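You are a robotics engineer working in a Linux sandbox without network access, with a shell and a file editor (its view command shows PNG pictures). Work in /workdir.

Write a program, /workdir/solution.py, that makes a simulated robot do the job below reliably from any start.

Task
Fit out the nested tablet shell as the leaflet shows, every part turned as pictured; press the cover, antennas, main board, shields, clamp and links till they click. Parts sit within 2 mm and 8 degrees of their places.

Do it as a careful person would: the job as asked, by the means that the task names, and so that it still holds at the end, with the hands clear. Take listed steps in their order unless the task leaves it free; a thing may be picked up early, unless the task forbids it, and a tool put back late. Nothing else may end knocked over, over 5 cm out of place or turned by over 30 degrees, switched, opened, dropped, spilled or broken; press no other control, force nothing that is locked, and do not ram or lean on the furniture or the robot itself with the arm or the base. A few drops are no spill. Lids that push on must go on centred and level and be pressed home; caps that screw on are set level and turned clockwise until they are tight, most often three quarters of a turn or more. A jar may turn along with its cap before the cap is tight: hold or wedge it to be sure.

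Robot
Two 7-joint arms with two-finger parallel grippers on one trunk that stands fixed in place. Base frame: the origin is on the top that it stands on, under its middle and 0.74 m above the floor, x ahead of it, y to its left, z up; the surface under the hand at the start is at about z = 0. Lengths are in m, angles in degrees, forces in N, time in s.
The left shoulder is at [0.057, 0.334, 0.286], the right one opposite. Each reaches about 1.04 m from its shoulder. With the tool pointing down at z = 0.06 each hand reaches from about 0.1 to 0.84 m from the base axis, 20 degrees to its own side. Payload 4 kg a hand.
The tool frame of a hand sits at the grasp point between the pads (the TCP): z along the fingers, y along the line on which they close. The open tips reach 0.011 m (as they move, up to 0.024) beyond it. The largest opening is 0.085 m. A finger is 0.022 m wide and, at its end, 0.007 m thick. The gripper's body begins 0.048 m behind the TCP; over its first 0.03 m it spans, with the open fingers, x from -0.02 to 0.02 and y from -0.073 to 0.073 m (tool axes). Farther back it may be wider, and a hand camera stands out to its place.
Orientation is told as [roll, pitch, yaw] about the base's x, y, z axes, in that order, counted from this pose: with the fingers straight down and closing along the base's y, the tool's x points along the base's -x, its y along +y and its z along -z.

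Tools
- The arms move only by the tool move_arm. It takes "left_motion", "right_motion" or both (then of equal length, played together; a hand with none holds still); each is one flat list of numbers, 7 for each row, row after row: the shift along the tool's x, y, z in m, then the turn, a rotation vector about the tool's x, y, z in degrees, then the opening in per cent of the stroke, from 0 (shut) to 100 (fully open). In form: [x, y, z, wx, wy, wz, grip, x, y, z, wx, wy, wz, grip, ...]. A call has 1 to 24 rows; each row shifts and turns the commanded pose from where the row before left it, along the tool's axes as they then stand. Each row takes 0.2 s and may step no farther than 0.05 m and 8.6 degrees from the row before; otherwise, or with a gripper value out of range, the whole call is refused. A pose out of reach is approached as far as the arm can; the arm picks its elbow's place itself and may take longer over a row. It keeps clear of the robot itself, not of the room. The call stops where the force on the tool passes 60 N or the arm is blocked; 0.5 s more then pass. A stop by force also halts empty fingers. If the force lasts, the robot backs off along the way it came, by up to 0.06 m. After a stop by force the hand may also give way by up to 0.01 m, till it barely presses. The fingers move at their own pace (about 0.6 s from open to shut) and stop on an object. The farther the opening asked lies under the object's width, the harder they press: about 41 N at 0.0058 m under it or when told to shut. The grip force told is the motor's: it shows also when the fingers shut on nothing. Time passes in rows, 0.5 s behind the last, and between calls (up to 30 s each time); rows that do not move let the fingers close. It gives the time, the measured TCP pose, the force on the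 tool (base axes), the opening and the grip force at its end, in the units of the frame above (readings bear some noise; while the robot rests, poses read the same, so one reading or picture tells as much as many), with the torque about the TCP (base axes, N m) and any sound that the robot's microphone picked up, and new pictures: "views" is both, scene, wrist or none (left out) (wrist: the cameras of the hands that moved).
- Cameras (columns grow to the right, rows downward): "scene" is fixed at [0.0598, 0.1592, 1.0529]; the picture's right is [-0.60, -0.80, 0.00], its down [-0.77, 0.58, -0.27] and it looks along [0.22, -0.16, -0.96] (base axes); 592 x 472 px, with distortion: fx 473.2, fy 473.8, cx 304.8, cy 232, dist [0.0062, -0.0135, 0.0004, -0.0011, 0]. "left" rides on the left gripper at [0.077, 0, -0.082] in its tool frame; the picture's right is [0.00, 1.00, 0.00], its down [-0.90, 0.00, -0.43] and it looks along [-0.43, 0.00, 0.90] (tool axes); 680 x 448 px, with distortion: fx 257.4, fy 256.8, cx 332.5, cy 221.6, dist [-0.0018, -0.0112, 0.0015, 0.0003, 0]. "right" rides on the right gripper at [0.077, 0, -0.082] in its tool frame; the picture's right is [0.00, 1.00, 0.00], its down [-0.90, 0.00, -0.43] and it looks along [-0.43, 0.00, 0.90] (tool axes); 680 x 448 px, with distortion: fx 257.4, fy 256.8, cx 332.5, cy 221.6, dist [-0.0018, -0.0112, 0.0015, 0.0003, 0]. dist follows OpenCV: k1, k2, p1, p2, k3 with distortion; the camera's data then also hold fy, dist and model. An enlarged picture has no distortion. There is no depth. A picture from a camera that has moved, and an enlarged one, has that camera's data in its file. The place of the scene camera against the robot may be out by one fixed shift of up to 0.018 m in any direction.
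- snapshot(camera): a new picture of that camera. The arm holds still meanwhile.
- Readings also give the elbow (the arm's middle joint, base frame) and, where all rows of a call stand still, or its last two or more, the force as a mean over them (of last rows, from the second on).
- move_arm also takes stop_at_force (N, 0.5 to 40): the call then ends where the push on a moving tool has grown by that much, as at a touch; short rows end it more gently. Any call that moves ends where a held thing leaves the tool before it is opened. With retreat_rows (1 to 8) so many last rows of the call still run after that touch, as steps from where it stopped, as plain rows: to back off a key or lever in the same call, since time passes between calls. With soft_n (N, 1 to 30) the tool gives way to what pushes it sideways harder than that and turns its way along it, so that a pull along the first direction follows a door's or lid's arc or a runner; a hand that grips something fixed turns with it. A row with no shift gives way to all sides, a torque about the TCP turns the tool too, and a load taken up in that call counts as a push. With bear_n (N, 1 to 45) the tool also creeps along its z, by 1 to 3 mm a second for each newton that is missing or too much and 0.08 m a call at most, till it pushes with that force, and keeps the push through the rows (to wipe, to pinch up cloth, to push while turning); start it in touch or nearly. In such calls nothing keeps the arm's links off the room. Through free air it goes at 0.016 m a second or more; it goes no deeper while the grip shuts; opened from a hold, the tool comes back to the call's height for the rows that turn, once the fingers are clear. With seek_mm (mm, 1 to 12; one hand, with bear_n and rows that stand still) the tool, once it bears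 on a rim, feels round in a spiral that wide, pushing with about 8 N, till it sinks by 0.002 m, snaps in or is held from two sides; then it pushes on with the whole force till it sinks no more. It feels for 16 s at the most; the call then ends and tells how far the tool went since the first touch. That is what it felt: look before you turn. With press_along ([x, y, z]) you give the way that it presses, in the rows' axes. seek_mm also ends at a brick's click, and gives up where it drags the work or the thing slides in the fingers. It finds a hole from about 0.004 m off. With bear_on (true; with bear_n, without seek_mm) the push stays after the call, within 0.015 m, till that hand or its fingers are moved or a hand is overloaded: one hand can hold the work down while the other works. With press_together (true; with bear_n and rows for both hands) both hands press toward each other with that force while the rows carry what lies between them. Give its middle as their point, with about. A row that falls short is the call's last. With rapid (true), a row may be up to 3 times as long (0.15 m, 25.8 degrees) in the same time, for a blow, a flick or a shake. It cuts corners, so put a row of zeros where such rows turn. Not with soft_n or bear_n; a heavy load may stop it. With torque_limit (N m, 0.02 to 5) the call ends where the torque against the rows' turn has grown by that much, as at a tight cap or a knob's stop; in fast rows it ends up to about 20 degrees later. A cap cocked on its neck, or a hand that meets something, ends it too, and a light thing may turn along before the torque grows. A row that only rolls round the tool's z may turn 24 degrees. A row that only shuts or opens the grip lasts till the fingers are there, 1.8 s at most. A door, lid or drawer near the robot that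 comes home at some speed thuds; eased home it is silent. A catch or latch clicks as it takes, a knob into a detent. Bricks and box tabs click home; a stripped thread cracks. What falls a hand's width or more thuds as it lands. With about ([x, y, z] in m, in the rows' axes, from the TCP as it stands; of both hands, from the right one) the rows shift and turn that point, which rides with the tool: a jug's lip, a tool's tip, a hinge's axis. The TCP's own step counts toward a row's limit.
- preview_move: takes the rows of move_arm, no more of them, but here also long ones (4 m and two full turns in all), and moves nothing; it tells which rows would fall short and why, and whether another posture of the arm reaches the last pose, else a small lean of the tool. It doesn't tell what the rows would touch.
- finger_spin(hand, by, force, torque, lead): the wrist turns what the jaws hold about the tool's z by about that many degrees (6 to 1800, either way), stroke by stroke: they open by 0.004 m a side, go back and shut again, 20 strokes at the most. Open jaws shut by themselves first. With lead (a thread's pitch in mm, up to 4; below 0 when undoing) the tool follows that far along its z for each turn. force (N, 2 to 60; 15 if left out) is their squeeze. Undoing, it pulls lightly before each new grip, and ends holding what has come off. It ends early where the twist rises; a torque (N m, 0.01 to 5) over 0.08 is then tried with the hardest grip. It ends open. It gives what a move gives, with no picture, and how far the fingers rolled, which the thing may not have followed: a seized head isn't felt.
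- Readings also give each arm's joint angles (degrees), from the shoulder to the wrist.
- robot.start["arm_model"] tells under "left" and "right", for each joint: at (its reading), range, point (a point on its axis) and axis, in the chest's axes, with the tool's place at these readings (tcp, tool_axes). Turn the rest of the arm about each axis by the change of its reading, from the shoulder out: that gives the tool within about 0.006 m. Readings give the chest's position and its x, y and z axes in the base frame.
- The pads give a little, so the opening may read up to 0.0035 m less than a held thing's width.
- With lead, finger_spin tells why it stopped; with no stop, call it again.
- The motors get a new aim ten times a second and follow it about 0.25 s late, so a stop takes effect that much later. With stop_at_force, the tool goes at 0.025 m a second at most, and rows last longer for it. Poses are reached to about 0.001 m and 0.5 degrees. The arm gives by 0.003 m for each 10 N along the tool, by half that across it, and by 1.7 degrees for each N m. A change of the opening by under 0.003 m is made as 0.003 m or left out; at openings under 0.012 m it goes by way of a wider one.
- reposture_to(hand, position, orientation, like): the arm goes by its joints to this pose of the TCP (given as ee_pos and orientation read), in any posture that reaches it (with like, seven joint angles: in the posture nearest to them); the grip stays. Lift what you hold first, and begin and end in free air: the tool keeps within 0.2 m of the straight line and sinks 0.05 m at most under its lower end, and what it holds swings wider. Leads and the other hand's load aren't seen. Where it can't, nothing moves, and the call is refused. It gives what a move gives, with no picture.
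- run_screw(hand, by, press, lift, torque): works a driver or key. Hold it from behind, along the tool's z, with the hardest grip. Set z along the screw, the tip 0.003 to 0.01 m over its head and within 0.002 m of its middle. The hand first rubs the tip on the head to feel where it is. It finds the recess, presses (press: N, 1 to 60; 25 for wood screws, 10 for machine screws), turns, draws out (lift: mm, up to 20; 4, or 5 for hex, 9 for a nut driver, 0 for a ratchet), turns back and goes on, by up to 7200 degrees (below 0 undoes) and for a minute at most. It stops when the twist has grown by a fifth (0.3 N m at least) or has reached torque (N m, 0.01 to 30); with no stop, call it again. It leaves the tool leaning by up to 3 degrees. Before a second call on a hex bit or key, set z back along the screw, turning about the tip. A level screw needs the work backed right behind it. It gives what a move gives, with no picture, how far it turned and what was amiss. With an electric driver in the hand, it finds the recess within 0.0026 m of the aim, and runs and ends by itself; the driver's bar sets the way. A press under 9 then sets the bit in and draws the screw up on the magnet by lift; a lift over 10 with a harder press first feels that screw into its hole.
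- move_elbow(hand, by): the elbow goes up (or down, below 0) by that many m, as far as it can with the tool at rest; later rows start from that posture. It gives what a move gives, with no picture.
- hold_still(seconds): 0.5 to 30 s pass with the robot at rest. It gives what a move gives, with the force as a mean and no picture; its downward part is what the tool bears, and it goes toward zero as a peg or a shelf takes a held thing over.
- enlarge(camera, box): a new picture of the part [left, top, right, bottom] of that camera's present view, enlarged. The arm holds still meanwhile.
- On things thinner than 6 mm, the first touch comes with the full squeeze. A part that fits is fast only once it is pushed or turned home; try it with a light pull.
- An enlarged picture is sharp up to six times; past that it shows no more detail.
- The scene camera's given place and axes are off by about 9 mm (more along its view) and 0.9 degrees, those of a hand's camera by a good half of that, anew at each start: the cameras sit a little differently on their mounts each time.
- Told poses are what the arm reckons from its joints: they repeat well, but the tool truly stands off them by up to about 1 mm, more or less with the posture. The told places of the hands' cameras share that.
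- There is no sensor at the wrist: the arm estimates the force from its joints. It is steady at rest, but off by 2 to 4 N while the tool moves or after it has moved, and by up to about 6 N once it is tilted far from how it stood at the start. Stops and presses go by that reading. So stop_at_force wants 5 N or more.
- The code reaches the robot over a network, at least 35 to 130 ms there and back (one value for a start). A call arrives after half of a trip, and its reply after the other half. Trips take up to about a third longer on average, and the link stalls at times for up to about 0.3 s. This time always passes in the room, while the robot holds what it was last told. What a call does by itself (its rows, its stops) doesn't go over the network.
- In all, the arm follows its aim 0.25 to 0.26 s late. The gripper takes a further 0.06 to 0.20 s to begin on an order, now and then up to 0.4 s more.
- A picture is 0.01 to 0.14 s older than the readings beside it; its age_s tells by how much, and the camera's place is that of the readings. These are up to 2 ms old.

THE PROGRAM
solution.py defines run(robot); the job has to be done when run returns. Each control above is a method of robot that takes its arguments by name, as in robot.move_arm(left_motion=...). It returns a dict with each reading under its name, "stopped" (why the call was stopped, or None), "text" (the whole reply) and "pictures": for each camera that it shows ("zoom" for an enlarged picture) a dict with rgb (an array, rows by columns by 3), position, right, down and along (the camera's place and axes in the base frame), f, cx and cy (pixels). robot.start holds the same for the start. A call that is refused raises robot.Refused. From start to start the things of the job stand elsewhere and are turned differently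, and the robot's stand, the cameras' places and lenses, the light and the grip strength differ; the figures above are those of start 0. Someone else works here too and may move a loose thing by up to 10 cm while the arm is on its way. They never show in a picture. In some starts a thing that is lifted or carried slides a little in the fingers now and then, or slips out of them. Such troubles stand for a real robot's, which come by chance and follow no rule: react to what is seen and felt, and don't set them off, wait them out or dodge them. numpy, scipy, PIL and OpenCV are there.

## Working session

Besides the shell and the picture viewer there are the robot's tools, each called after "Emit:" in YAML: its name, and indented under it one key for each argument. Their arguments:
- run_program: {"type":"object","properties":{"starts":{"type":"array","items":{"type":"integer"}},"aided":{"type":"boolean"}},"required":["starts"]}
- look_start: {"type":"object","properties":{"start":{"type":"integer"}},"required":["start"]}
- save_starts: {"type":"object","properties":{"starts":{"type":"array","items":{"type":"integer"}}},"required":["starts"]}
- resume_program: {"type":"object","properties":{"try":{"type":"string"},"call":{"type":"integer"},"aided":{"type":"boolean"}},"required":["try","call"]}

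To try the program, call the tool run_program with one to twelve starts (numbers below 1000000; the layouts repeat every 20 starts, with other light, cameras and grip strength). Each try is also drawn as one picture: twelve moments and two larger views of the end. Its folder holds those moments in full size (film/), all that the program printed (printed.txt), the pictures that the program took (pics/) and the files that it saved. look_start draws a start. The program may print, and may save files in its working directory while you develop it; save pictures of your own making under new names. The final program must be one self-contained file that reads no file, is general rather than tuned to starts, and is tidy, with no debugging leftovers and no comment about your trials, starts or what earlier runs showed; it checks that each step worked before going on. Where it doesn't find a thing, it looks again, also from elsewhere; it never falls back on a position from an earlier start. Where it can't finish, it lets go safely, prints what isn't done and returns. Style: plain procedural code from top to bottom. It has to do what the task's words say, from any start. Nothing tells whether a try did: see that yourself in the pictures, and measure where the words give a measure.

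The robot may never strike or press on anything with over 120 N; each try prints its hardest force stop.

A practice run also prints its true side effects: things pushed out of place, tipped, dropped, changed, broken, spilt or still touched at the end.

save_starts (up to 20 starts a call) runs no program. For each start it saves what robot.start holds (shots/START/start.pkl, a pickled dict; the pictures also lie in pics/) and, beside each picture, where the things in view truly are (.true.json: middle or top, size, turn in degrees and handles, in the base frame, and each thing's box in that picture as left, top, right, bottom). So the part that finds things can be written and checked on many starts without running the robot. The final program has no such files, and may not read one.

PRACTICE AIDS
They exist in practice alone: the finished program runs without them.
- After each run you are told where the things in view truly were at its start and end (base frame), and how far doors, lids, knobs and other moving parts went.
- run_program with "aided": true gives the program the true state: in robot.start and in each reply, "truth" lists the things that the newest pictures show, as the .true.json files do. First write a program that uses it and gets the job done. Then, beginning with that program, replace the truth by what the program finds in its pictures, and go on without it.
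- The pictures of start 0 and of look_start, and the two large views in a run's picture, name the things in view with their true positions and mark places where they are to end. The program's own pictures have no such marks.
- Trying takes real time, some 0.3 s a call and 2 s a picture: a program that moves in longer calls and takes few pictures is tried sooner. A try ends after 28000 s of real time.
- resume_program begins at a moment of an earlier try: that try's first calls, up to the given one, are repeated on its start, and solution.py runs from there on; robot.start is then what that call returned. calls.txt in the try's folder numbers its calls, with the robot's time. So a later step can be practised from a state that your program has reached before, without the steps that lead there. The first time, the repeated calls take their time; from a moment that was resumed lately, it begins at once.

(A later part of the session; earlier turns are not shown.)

```bash
cd /workdir && ls && wc -l src/*.py
```

```text
ba1.py
ba2.py
bak_src_020
bak_src_023
bak_src_024
bak_src_031
bak_src_033
bak_src_034
bak_src_044
base.py
dev1.py
dev2.py
dev3.py
dev4.py
dev5.py
devlib.py
ds.py
dv.py
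exp
geo.py
h1.py
h2.py
ld.py
lg.py
lg.sh
lg2.sh
m1.py
m2.py
mk.sh
mont.py
old_handling.txt
p1.py
p2.py
p3.py
p4.py
p5.py
p6.py
pics
runs
s1.py
s10.py
s11.py
s12.py
s13.py
s14.py
s15.py
s16.py
s17.py
s18.py
s19.py
s2.py
s20.py
s21.py
s22.py
s23.py
s24.py
s25.py
s26.py
s27.py
s28.py
s29.py
s3.py
s30.py
s31.py
s32.py
s33.py
s34.py
s35.py
s36.py
s4.py
s5.py
s6.py
s7.py
s8.py
s9.py
sh.sh
shellpnp.py
shots
solution.py
src
start0
t1.py
t2.py
t3.py
t4.py
t5.py
t9.py
v
  434 src/a_motion.py
  154 src/b_shell.py
  279 src/c_parts.py
  279 src/d_plan.py
  217 src/e_look.py
  182 src/f_handle.py
  173 src/g_run.py
 1718 total
```

```bash
cd /workdir && cat src/a_motion.py src/b_shell.py
```

```text
from collections import Counter, namedtuple
from functools import lru_cache
from itertools import islice, product
from types import SimpleNamespace

import cv2
import numpy as np
from scipy.ndimage import gaussian_filter1d, maximum_filter1d
from scipy.optimize import least_squares
from scipy.spatial.transform import Rotation

# A frame maps its own points to the base: origin + axes @ point.
Frame = namedtuple("Frame", "origin axes")
# A pose of a hand: its TCP, its turn about the vertical, its lean about the closing line and the slope of that line.
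Pose = namedtuple("Pose", "position yaw lean roll", defaults=[0.0, 0.0])

UP = np.array([0.0, 0.0, 1.0])
ORIGIN = Frame(np.zeros(3), np.eye(3))
FINGERS_DOWN = np.diag([-1.0, 1.0, -1.0])
STROKE = 85.0
CLEAR_HEIGHT = 65.0
UPPER_ARM, FOREARM, WRIST_BEHIND = 420.8, 314.3, 309.5
WRIST_REACH = (252.0, 715.0)
LEAST_SHOULDER_BEND, LEAST_WRIST_BEND = np.radians([12, 5])
WRIST_DEAD_ZONE = 25.0
# How far the fingertips reach beyond the TCP at these openings.
TIP_GAPS = [0.0, 12.0, 21.0, 30.0, 45.0, 50.5, 69.0, 85.0]
TIP_REACH = [23.9, 24.0, 23.8, 23.3, 21.6, 20.6, 16.3, 10.8]
# The outermost points of a hand in its tool frame: fingertips, knuckles, camera and wrist.
HAND_OUTLINE = np.array([(x, y * side, z) for side in (-1, 1) for x, y, z in (
    (11, 40, 20), (-11, 40, 20), (20, 73, -48), (-20, 73, -48), (98, 20, -68), (50, 50, -140), (-50, 50, -140))])
CAMERA_SEAT = np.array([77.0, 0.0, -82.0])
# Ways to look at a point: so many degrees further ahead, so many aside, and with the hand leaning so.
OTHER_SIGHTS = [(0, 0, 0), (-12, 0, 0), (13, 0, 0), (26, 0, 0), (0, 12, 0), (0, -12, 0), (0, 24, 0), (0, -24, 0),
                (16, 0, -15), (26, 0, -25), (18, 24, -15), (18, -24, -15), (36, 0, -35), (30, 24, -30), (30, -24, -30)]


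class Trouble(Exception):
    """A step did not work out."""


class Missing(Trouble):
    """A part is not where it was thought to be."""


class OutOfSight(Missing):
    """A hand cannot bring its camera over a place."""


# ---------------------------------------------------------------- geometry

def turn(axis, degrees):
    return Rotation.from_euler(axis, degrees, degrees=True).as_matrix()


def small_turn(vector):
    return Rotation.from_rotvec(vector, degrees=True).as_matrix()


def wrap(degrees, period=360.0):
    return (degrees + period / 2) % period - period / 2


def leg(hypotenuse, other_leg):
    return np.sqrt(max(hypotenuse ** 2 - other_leg ** 2, 0))


def level_frame(x, y, z, yaw):
    return Frame(np.array([x, y, z], float), turn("z", yaw))


def yaw_of(frame):
    return np.degrees(np.arctan2(frame.axes[1, 0], frame.axes[0, 0]))


def tilt_of(frame):
    return np.degrees(np.arccos(np.clip(frame.axes[2, 2], -1, 1)))


def outward(frame, points):
    return frame.origin + np.asarray(points, float) @ frame.axes.T


def inward(frame, points):
    return (np.asarray(points, float) - frame.origin) @ frame.axes


def compose(outer, inner):
    return Frame(outward(outer, inner.origin), outer.axes @ inner.axes)


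def relative(outer, frame):
    return Frame(inward(outer, frame.origin), outer.axes.T @ frame.axes)


def at_level(frame, level):
    return frame._replace(origin=np.array([*frame.origin[:2], level]))


def levelled(frame):
    return level_frame(*frame.origin, yaw_of(frame))


def nudged(frame, change):
    return compose(frame, Frame(np.asarray(change[:3], float), small_turn(change[3:])))


def corners(half_x, half_y, z=0.0):
    return np.array([[-half_x, -half_y, z], [half_x, -half_y, z], [half_x, half_y, z], [-half_x, half_y, z]])


def lowest_level(frame, size):
    return outward(frame, corners(size[0] / 2, size[1] / 2))[:, 2].min()


# ---------------------------------------------------------------- moving the hands

def tool_frame(pose):
    return Frame(np.asarray(pose.position, float), turn("ZYX", pose[1:]) @ FINGERS_DOWN)


def pose_of(tool):
    return Pose(tool.origin, *Rotation.from_matrix(tool.axes @ FINGERS_DOWN).as_euler("ZYX", degrees=True))


def raised(pose, by):
    return pose._replace(position=pose.position + UP * by)


def at_height(pose, z):
    return raised(pose, z - pose.position[2])


def make_hand(robot, name):
    """The record of one arm: its readings, its last aim and what is known of its camera."""
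    start = robot.start
    shoulder = np.add(start["chest position"], start["arm_model"][name]["point"][1]) * 1000
    hand = SimpleNamespace(robot=robot, name=name, side=1 if name == "left" else -1, shoulder=shoulder,
                           opening=STROKE, tip_error=0.0, shell=None, parked=False, clicked=False)
    take_reading(hand, start)
    hand.aim = hand.tool
    hand.lens = start["pictures"][name]
    hand.mount = relative(hand.tool, told_camera(hand.lens))
    hand.mount_error = ORIGIN
    pose = pose_of(hand.tool)
    winding = bearing(hand, pose) + 180 - hand.side * hand.joints[6]
    hand.pose = pose._replace(yaw=winding + wrap(pose.yaw - winding))
    return hand


def take_reading(hand, reply):
    axes = turn("xyz", reply[hand.name + "_orientation"]) @ FINGERS_DOWN
    hand.tool = Frame(np.array(reply[hand.name + "_ee_pos"]) * 1000, axes)
    hand.gap = reply[hand.name + "_finger_gap"] * 1000
    hand.squeeze = reply[hand.name + "_gripper_force"]
    hand.force = np.array(reply[hand.name + "_contact_force"])
    hand.joints = reply[hand.name + "_joint angles"]
    hand.clicked |= "snap" in reply["text"] or "click" in reply["text"]


def tip_reach(hand, gap):
    return np.interp(gap, TIP_GAPS, TIP_REACH) + hand.tip_error


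def wrist_from_shoulder(hand, pose):
    return outward(tool_frame(pose), [0, 0, -WRIST_BEHIND]) - hand.shoulder


def bearing(hand, pose):
    x, y, _ = wrist_from_shoulder(hand, pose)
    return np.degrees(np.arctan2(y, x))


def unwound(hand, pose):
    """The same pose with its yaw counted so that the last joint stays inside its range on the way."""
    base = bearing(hand, pose)
    return pose._replace(yaw=base + (pose.yaw - base) % 360)


def clear_of_room(hand, pose):
    """Whether the hand keeps off the leaflet that leans behind the shell, and off the ends of the bench."""
    if hand.shell is None:
        return True
    x, y, z = inward(hand.shell, outward(tool_frame(pose), HAND_OUTLINE)).T
    return bool(np.all((np.abs(x) < 640) & (y < np.where(np.abs(x) < 290, 135 + z / 2, 350))))


def clear_of_other_arm(hand, pose):
    """Whether the wrist keeps off the other arm, which leans forward when it is parked, and the hand off its foot."""
    tool, foot = tool_frame(pose), hand.shoulder[:2] * [1, -1]
    return (np.linalg.norm(outward(tool, [0, 0, -WRIST_BEHIND])[:2] - foot - [35, 0]) > 128
            and np.linalg.norm(outward(tool, HAND_OUTLINE)[:, :2] - foot, axis=1).min() > 80)


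def out_of_range(hand, pose):
    """How far the wrist is too far out (above 0) or too far in (below 0).
    Too far in is also where the upper arm would stand upright, or the hand come in line with the forearm."""
    x, y, z = wrist_from_shoulder(hand, pose)
    radius = np.hypot(x, y)
    near, far = (leg(reach, z) for reach in WRIST_REACH)
    upper, fore = LEAST_SHOULDER_BEND, LEAST_WRIST_BEND + np.arcsin(tool_frame(pose).axes[:2, 2] @ [x, y] / radius)
    near = max(near, UPPER_ARM * np.sin(upper) + leg(FOREARM, UPPER_ARM * np.cos(upper) - z),
               FOREARM * np.sin(fore) + leg(UPPER_ARM, FOREARM * np.cos(fore) + z))
    return radius - np.clip(radius, near, far)


def within_reach(hand, pose):
    return (out_of_range(hand, pose) == 0 and clear_of_room(hand, pose) and clear_of_other_arm(hand, pose)
            and abs(wrap(pose.yaw - bearing(hand, pose))) >= WRIST_DEAD_ZONE)


def path(hand, start, goal, step, angle):
    """Tool frames from start to goal: a straight line, bent where the wrist would come too near or too far."""
    at_ends = [0, out_of_range(hand, start), out_of_range(hand, goal)]
    line = np.linspace([*start.position, *start[1:]], [*goal.position, *goal[1:]], 40)
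    for row in line[1:-1]:
        pose = Pose(row[:3], *row[3:])
        excess = out_of_range(hand, pose)
        row[:3] -= turn("z", bearing(hand, pose))[:, 0] * (excess - np.clip(excess, min(at_ends), max(at_ends)))
    steps = np.diff(line, axis=0)
    lengths = np.maximum(np.linalg.norm(steps[:, :3], axis=1) / step, np.linalg.norm(steps[:, 3:], axis=1) / angle)
    gone = np.cumsum([0, *(lengths + 1e-9)])
    stops = np.linspace(0, gone[-1], int(np.ceil(gone[-1])) + 1)[1:]
    rows = np.column_stack([np.interp(stops, gone, column) for column in line.T])
    return [tool_frame(Pose(row[:3], *row[3:])) for row in rows]


def rows_along(start, frames, opening):
    rows = []
    for before, frame in zip([start] + frames, frames):
        step = relative(before, frame)
        spin = Rotation.from_matrix(step.axes).as_rotvec(degrees=True)
        rows += [*(step.origin / 1000), *spin, np.clip(100 * opening / STROKE, 0, 100)]
    return [float(value) for value in rows]


def send(hand, frames, **options):
    """Moves the tool through these frames and gives the reply of the last call."""
    hand.parked = False
    for first in range(0, len(frames), 24):
        batch = frames[first:first + 24]
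        motion = {hand.name + "_motion": rows_along(hand.aim, batch, hand.opening)}
        reply = hand.robot.move_arm(**motion, views="none", **options)
        take_reading(hand, reply)
        hand.aim = batch[-1]
        if reply["stopped"] or "fell short" in reply["text"]:
            hand.aim, hand.pose = hand.tool, unwound(hand, pose_of(hand.tool))
            break
    return reply


def trust_reading(hand, share):
    """In free air the measured pose tells where the robot's own aim lies."""
    error = relative(hand.aim, hand.tool)
    spin = Rotation.from_matrix(error.axes).as_rotvec(degrees=True)
    hand.aim = compose(hand.aim, Frame(error.origin * share, small_turn(spin * share)))


def move(hand, goal, step=35.0, **options):
    """One move to the goal, which may end in contact."""
    goal = unwound(hand, goal)
    frames = path(hand, hand.pose, goal, step, 7.5)
    hand.pose = goal
    return send(hand, frames, **options)


def go(hand, goal, step=35.0, across=5.0, upward=5.0):
    """Moves through free air and checks that the hand got there; it aims anew till it is within these bounds."""
    for _ in range(12):
        drift = 5 + 0.02 * np.linalg.norm(goal.position - hand.pose.position)
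        reply = move(hand, goal, step)
        miss = hand.tool.origin - goal.position
        if reply["stopped"] or np.linalg.norm(miss) > drift or np.linalg.norm(hand.force) > 15:
            raise Trouble(f"the {hand.name} hand did not get through ({reply['stopped'] or 'something holds it back'})")
        trust_reading(hand, 1 - 1.2 / max(np.linalg.norm(miss), 2))
        if np.all(np.abs(miss) <= [across, across, upward]):
            break


def travel(hand, goal, height, step=35.0):
    """Goes up to a free height, across, and down to the goal."""
    height = max(height, min(goal.position[2], hand.pose.position[2]))
    if hand.pose.position[2] < height - 1:
        go(hand, at_height(hand.pose, height), step)
    go(hand, at_height(goal, max(height, goal.position[2])), step)
    if goal.position[2] < height:
        go(hand, goal, step)


def set_opening(hand, opening):
    hand.opening = opening
    return send(hand, [hand.aim])


def can_follow(hand, poses):
    """Whether the arm reaches these poses one after the other, clear of the rest of the robot."""
    if not all(within_reach(hand, pose) for pose in poses):
        return False
    poses = [unwound(hand, pose) for pose in poses]
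    onward = [frame for start, goal in zip(poses, poses[1:]) for frame in path(hand, start, goal, 100.0, 45.0)]
    if not all(clear_of_room(hand, pose_of(frame)) for frame in onward):
        return False
    frames = path(hand, hand.pose, poses[0], 150.0, 60.0) + onward
    motion = {hand.name + "_motion": rows_along(hand.aim, frames[:24], hand.opening)}
    try:
        return "fall short" not in hand.robot.preview_move(**motion)["text"]
    except hand.robot.Refused:
        return False


def askew(hand, degrees):
    """Whether the elbow has wandered to one side by so much, or over the shoulder."""
    return abs(hand.joints[2]) > degrees or hand.joints[1] < 0


def park(hand):
    """Takes the hand high up in front of its shoulder, clear of the work and of the other arm, with the elbow upright."""
    if hand.parked:
        return
    poses = {angle: Pose(hand.shoulder + turn("z", hand.side * angle) @ [405, 0, 195], 180.0) for angle in (0, 10, 20)}
    angle = max(angle for angle, pose in poses.items() if angle == 0 or hand.shell and within_reach(hand, pose))
    move(hand, at_height(hand.pose, max(hand.pose.position[2], 110.0)))
    move(hand, poses[angle])
    if askew(hand, 25) or hand.pose.position[2] != poses[angle].position[2]:
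        try:
            take_reading(hand, hand.robot.reposture_to(hand=hand.name, position=list(poses[angle].position / 1000),
                                                       orientation=[0, 0, 180], like=[-angle, 15, 0, 58, 0, 107, angle]))
        except hand.robot.Refused:
            take_reading(hand, hand.robot.move_elbow(hand=hand.name, by=0.2))
        hand.aim, hand.pose = hand.tool, unwound(hand, pose_of(hand.tool))
    if np.linalg.norm(hand.tool.origin - poses[angle].position) > 20:
        raise Trouble(f"the {hand.name} hand does not get out of the way")
    hand.parked = True


def take_turn(hand, hands):
    """Gives the bench to one hand."""
    for each in sorted(hands, key=lambda each: each is hand):
        if each is not hand or askew(each, 55):
            park(each)


# ---------------------------------------------------------------- pictures

def told_camera(picture):
    left, _, right = np.linalg.svd(np.array([picture["right"], picture["down"], picture["along"]]).T)
    return Frame(np.array(picture["position"]) * 1000, left @ right)


def make_view(hand, picture):
    """A picture with its camera's frame; the camera's place is reckoned from the TCP, on which it rides."""
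    axes = told_camera(picture).axes
    told = Frame(hand.tool.origin + axes @ hand.mount.axes.T @ hand.mount.origin, axes)
    return SimpleNamespace(image=picture["rgb"], told=told, camera=compose(told, hand.mount_error), tool=hand.tool,
                           focal=np.array([picture["f"], picture.get("fy", picture["f"])]), dist=picture.get("dist"),
                           centre=np.array([picture["cx"], picture["cy"]]) - 0.5)


def project(view, points):
    seen = inward(view.camera, points)
    flat = seen[..., :2] / np.maximum(seen[..., 2:], 1.0)
    if view.dist is not None:
        k1, k2, p1, p2, k3 = view.dist
        x, y = flat[..., 0], flat[..., 1]
        r2 = np.minimum(x * x + y * y, 3.0)
        radial = 1 + r2 * (k1 + r2 * (k2 + r2 * k3))
        flat = np.stack([x * radial + 2 * p1 * x * y + p2 * (r2 + 2 * x * x),
                         y * radial + p1 * (r2 + 2 * y * y) + 2 * p2 * x * y], -1)
    return flat * view.focal + view.centre


def sample(view, points):
    """The colours at a grid of points, and which of them lie in the picture."""
    pixels = project(view, points).astype(np.float32)
    height, width = view.image.shape[:2]
    inside = np.all((pixels > 1) & (pixels < [width - 2, height - 2]), -1)
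    colours = cv2.remap(view.image.astype(np.float32), pixels[..., 0], pixels[..., 1], cv2.INTER_LINEAR)
    return colours, inside


def plan_grid(half_x, half_y, pitch):
    x = np.arange(-round(half_x / pitch), round(half_x / pitch) + 1) * pitch
    y = np.arange(-round(half_y / pitch), round(half_y / pitch) + 1) * pitch
    return np.stack(np.broadcast_arrays(x[None, :], y[:, None], 0.0), -1)


def wide_view(hand):
    return make_view(hand, hand.robot.snapshot(camera=hand.name)["pictures"][hand.name])


def close_view(hand, points):
    """An enlarged picture that takes in these points, as far as the camera sees them, once the arm is at rest."""
    take_reading(hand, hand.robot.hold_still(seconds=0.5))
    whole = make_view(hand, hand.lens)
    whole.camera = compose(compose(hand.tool, hand.mount), hand.mount_error)
    pixels = project(whole, points)
    size = np.array(whole.image.shape[1::-1])
    low, high = np.clip(pixels.min(0), 0, size), np.clip(pixels.max(0), 0, size)
    extent = np.maximum(high - low, size / 6)
    low = np.clip((low + high - extent) / 2, 0, size - extent)
    box = [int(value) for value in (*low, *(low + extent))]
    return make_view(hand, hand.robot.enlarge(camera=hand.name, box=box)["pictures"]["zoom"])


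def pose_to_see(point, yaw, lean, height, ahead, aside):
    """The pose at which the camera sees the point so many degrees ahead of straight down, and so many aside."""
    sight = turn("z", yaw) @ [np.tan(np.radians(ahead)), np.tan(np.radians(aside)), -1]
    camera = point - sight * (height - CAMERA_SEAT[2] - point[2])
    return Pose(camera - outward(tool_frame(Pose(ORIGIN.origin, yaw, lean)), CAMERA_SEAT), yaw, lean)


def across_body(hand, pose):
    """By how many degrees the arm reaches farther over to the other side than is easy."""
    return max(-hand.side * bearing(hand, pose) - 65, 0)


def viewpoints(hand, point, yaw, height, ahead=7, turns=(0, 45, -45, 90, -90, 135, -135, 180)):
    """The poses from which the camera sees a point, each with how far it is from the one asked for."""
    options = []
    for turned, higher, (further, aside, lean) in product(turns, (0, 40, 80, 120, 160), OTHER_SIGHTS):
        pose = pose_to_see(point, yaw + turned, lean, height + higher, ahead + further, aside)
        if within_reach(hand, pose):
            degrees = abs(aside) + abs(further) - lean / 2 + across_body(hand, pose)
            options.append((abs(turned) / 90 + higher / 40 + degrees / 11, pose))
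    return options


def go_to_look(hand, options):
    """Goes with open fingers to the cheapest of these poses that the arm can get to."""
    for _, pose in sorted(options, key=lambda option: option[0])[:12]:
        if can_follow(hand, [pose]):
            hand.opening = STROKE
            return travel(hand, pose, CLEAR_HEIGHT)
    raise OutOfSight(f"the {hand.name} camera cannot get there")

# ---------------------------------------------------------------- the shell

FLOOR = 13.5
BOSSES = np.array([(-22, -67), (12, -67), (72, -66), (110, -64), (-111, -30), (-111, 30),
                   (20, 67), (72, 66), (110, 64)], float)
BOSSES = np.column_stack([BOSSES, np.full(len(BOSSES), 2.75)])


def spot_rectangle(grey, grid, half, bands, step):
    """Where a rectangle fits a plan picture best, and how well; 'bands' tells how bright it is up to how far out."""
    reach = np.hypot(*half) + max(bands)
    points = plan_grid(reach, reach, np.linalg.norm(grid[0, 1] - grid[0, 0]))
    best = (0.0, None)
    for yaw in np.arange(-180, 0, step):
        band = np.digitize((np.abs(points @ turn("z", yaw))[..., :2] - half).max(-1), list(bands))
        pattern = np.float32([*bands.values(), 0])[band]
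        fit = cv2.matchTemplate(np.float32(grey), pattern, cv2.TM_CCOEFF_NORMED, mask=np.float32(band < len(bands)))
        fit[~np.isfinite(fit) | (fit > 1)] = 0
        row, column = np.add(np.unravel_index(fit.argmax(), fit.shape), len(points) // 2)
        if fit.max() > best[0]:
            best = (fit.max(), level_frame(*grid[row, column], yaw))
    return best


def spot_nest(view):
    """The rough frame of the nest, a light rim round a dark shell, up to half a turn."""
    grid = plan_grid(350, 650, 2.0) + [*view.camera.origin[:2], FLOOR]
    colours, inside = sample(view, grid)
    grey = np.where(inside, colours.min(-1), np.median(colours[inside]))
    fit, nest = spot_rectangle(grey, grid, (118, 73), {0: 0.0, 14: 1.0, 24: 0.1}, 3.0)
    if fit < 0.5:
        raise Trouble("the nest does not show")
    return nest


def peak_offset(before, at, after):
    return 0.5 * (before - after) / np.minimum(before - 2 * at + after, -1e-9)


def find_bosses(view, shell, search):
    """The shell's brass inserts that show in the view: their numbers and the rays to them."""
    pitch, half = 0.15, 18
    radius = np.linalg.norm(plan_grid(half * pitch, half * pitch, pitch), axis=-1)
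    ring = cv2.GaussianBlur(((radius > 0.7) & (radius < 1.65)).astype(np.float32), (0, 0), 1.5)
    numbers, rays = [], []
    for number, boss in enumerate(BOSSES):
        grid = outward(shell, boss + plan_grid(search + half * pitch, search + half * pitch, pitch))
        colours, inside = sample(view, grid)
        brass = colours[..., 0] - colours[..., 2] + 0.3 * colours.mean(-1)
        fit = cv2.matchTemplate(brass, ring, cv2.TM_CCOEFF_NORMED)
        fit *= cv2.erode(inside.astype(np.uint8), np.ones(ring.shape, np.uint8))[half:-half, half:-half]
        row, column = np.unravel_index(fit.argmax(), fit.shape)
        if fit[row, column] > 0.78 and 0 < min(row, column) and max(row, column) < len(fit) - 1:
            fine = [peak_offset(*fit[row, column - 1:column + 2]), peak_offset(*fit[row - 1:row + 2, column]), 0]
            ray = inward(view.camera, grid[row + half, column + half] + shell.axes @ fine * pitch)
            numbers.append(number)
            rays.append(ray[:2] / ray[2])
    return np.array(numbers, int), np.reshape(rays, (-1, 2))


def boss_misses(camera, shell, numbers, rays):
    """How far, in mm across the line of sight, the inserts lie from the rays to them."""
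    seen = inward(camera, outward(shell, BOSSES[numbers]))
    return seen[:, :2] - rays * seen[:, 2:]


def adjust_camera(hand, sightings):
    """Fits the camera's true seat on the hand and the shell's frame to all sightings of the inserts."""
    def unpack(values):
        mount_error = Frame(values[:3], small_turn(values[3:6]))
        shell = level_frame(*(hand.shell.origin + [*values[6:8], 0]), yaw_of(hand.shell) + values[8])
        return mount_error, shell, values[9:].reshape(-1, 6)

    def misses(values):
        mount_error, shell, arm_errors = unpack(values)
        found = []
        for (told, numbers, rays), error in zip(sightings, arm_errors):
            camera = compose(told, mount_error)
            camera = Frame(camera.origin + error[:3], small_turn(error[3:]) @ camera.axes)
            found.append(boss_misses(camera, shell, numbers, rays).ravel() / 0.05)
        priors = [values[:3] / 6, values[3:6] / 0.6, (arm_errors / [0.3, 0.3, 0.2, 0.06, 0.06, 0.03]).ravel()]
        return np.concatenate(found + priors)

    solution = least_squares(misses, np.zeros(9 + 6 * len(sightings)), loss="soft_l1", f_scale=2.0)
    hand.mount_error, hand.shell, _ = unpack(solution.x)
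    return 0.05 * np.median(np.abs(solution.fun[:sum(rays.size for _, _, rays in sightings)]))


def calibrate(hand, shell):
    """Looks at the shell from several sides, to learn where it and this hand's camera truly are."""
    hand.shell, sightings = shell, []
    for angle, height in ((0, 170), (45, 220), (90, 210), (135, 220), (180, 170), (225, 220), (270, 210), (315, 220)):
        if len(sightings) == 5:
            break
        try:
            yaw = yaw_of(shell) % 180 - 90 + hand.side * angle
            go_to_look(hand, viewpoints(hand, hand.shell.origin, yaw, height, turns=[0]))
        except OutOfSight:
            continue
        view = close_view(hand, outward(hand.shell, corners(130, 85)))
        options = [hand.shell]
        if not sightings:
            options.append(compose(hand.shell, level_frame(0, 0, 0, 180)))
        results = [find_bosses(view, option, 13.0) for option in options]
        best = int(np.argmax([len(numbers) for numbers, _ in results]))
        if len(results[best][0]) >= (4 if sightings else 6):
            hand.shell = options[best]
            sightings.append((view.told, *results[best]))
            miss = adjust_camera(hand, sightings)
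    if len(sightings) < 3 or miss > 0.15:
        raise Trouble(f"the {hand.name} camera does not see the shell well enough")


def feel_floor(hand):
    """Touches the shell's floor with the shut fingers, which tells their true height."""
    for spot in ((19, 31, 0), (19, -31, 0), (-73, 0, 0)):
        for angle in (90, 180):
            above = Pose(outward(hand.shell, spot) + UP * (TIP_REACH[0] + 4), yaw_of(hand.shell) + angle * hand.side)
            if can_follow(hand, [above]):
                hand.opening = 0.0
                travel(hand, above, 90.0)
                move(hand, raised(above, -6.5), step=1.5)
                hand.tip_error = hand.tool.origin[2] + 0.1 - FLOOR - TIP_REACH[0]
                move(hand, raised(above, 30))
                if abs(hand.tip_error) > 1.8:
                    raise Trouble("the shell's floor is not where the camera sees it")
                return
    raise Trouble(f"the {hand.name} hand does not reach the shell")


def find_shell(hands):
    """Looks down from several places until the nest shows, and fits both arms to the shell in it."""
    for x, y in ((400, 100), (400, -100), (400, 300), (400, -300), (460, 150), (360, -100)):
        hand = hands[0] if y > 0 else hands[1]
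        pose = Pose(np.array([x, y, 340.0]), 0.0, 15.0)
        pose = pose._replace(yaw=hand.side * max(0, hand.side * bearing(hand, pose) + 35))
        try:
            take_turn(hand, hands)
            if not can_follow(hand, [pose]):
                continue
            travel(hand, pose, 250.0)
            shell = spot_nest(wide_view(hand))
            for each in sorted(hands, key=lambda each: each.parked):
                take_turn(each, hands)
                calibrate(each, shell)
                feel_floor(each)
                shell = each.shell
            return
        except Trouble as trouble:
            print(f"{trouble}; looking from elsewhere")
            for each in hands:
                each.shell = None
    raise Trouble("the shell is nowhere to be seen")
```

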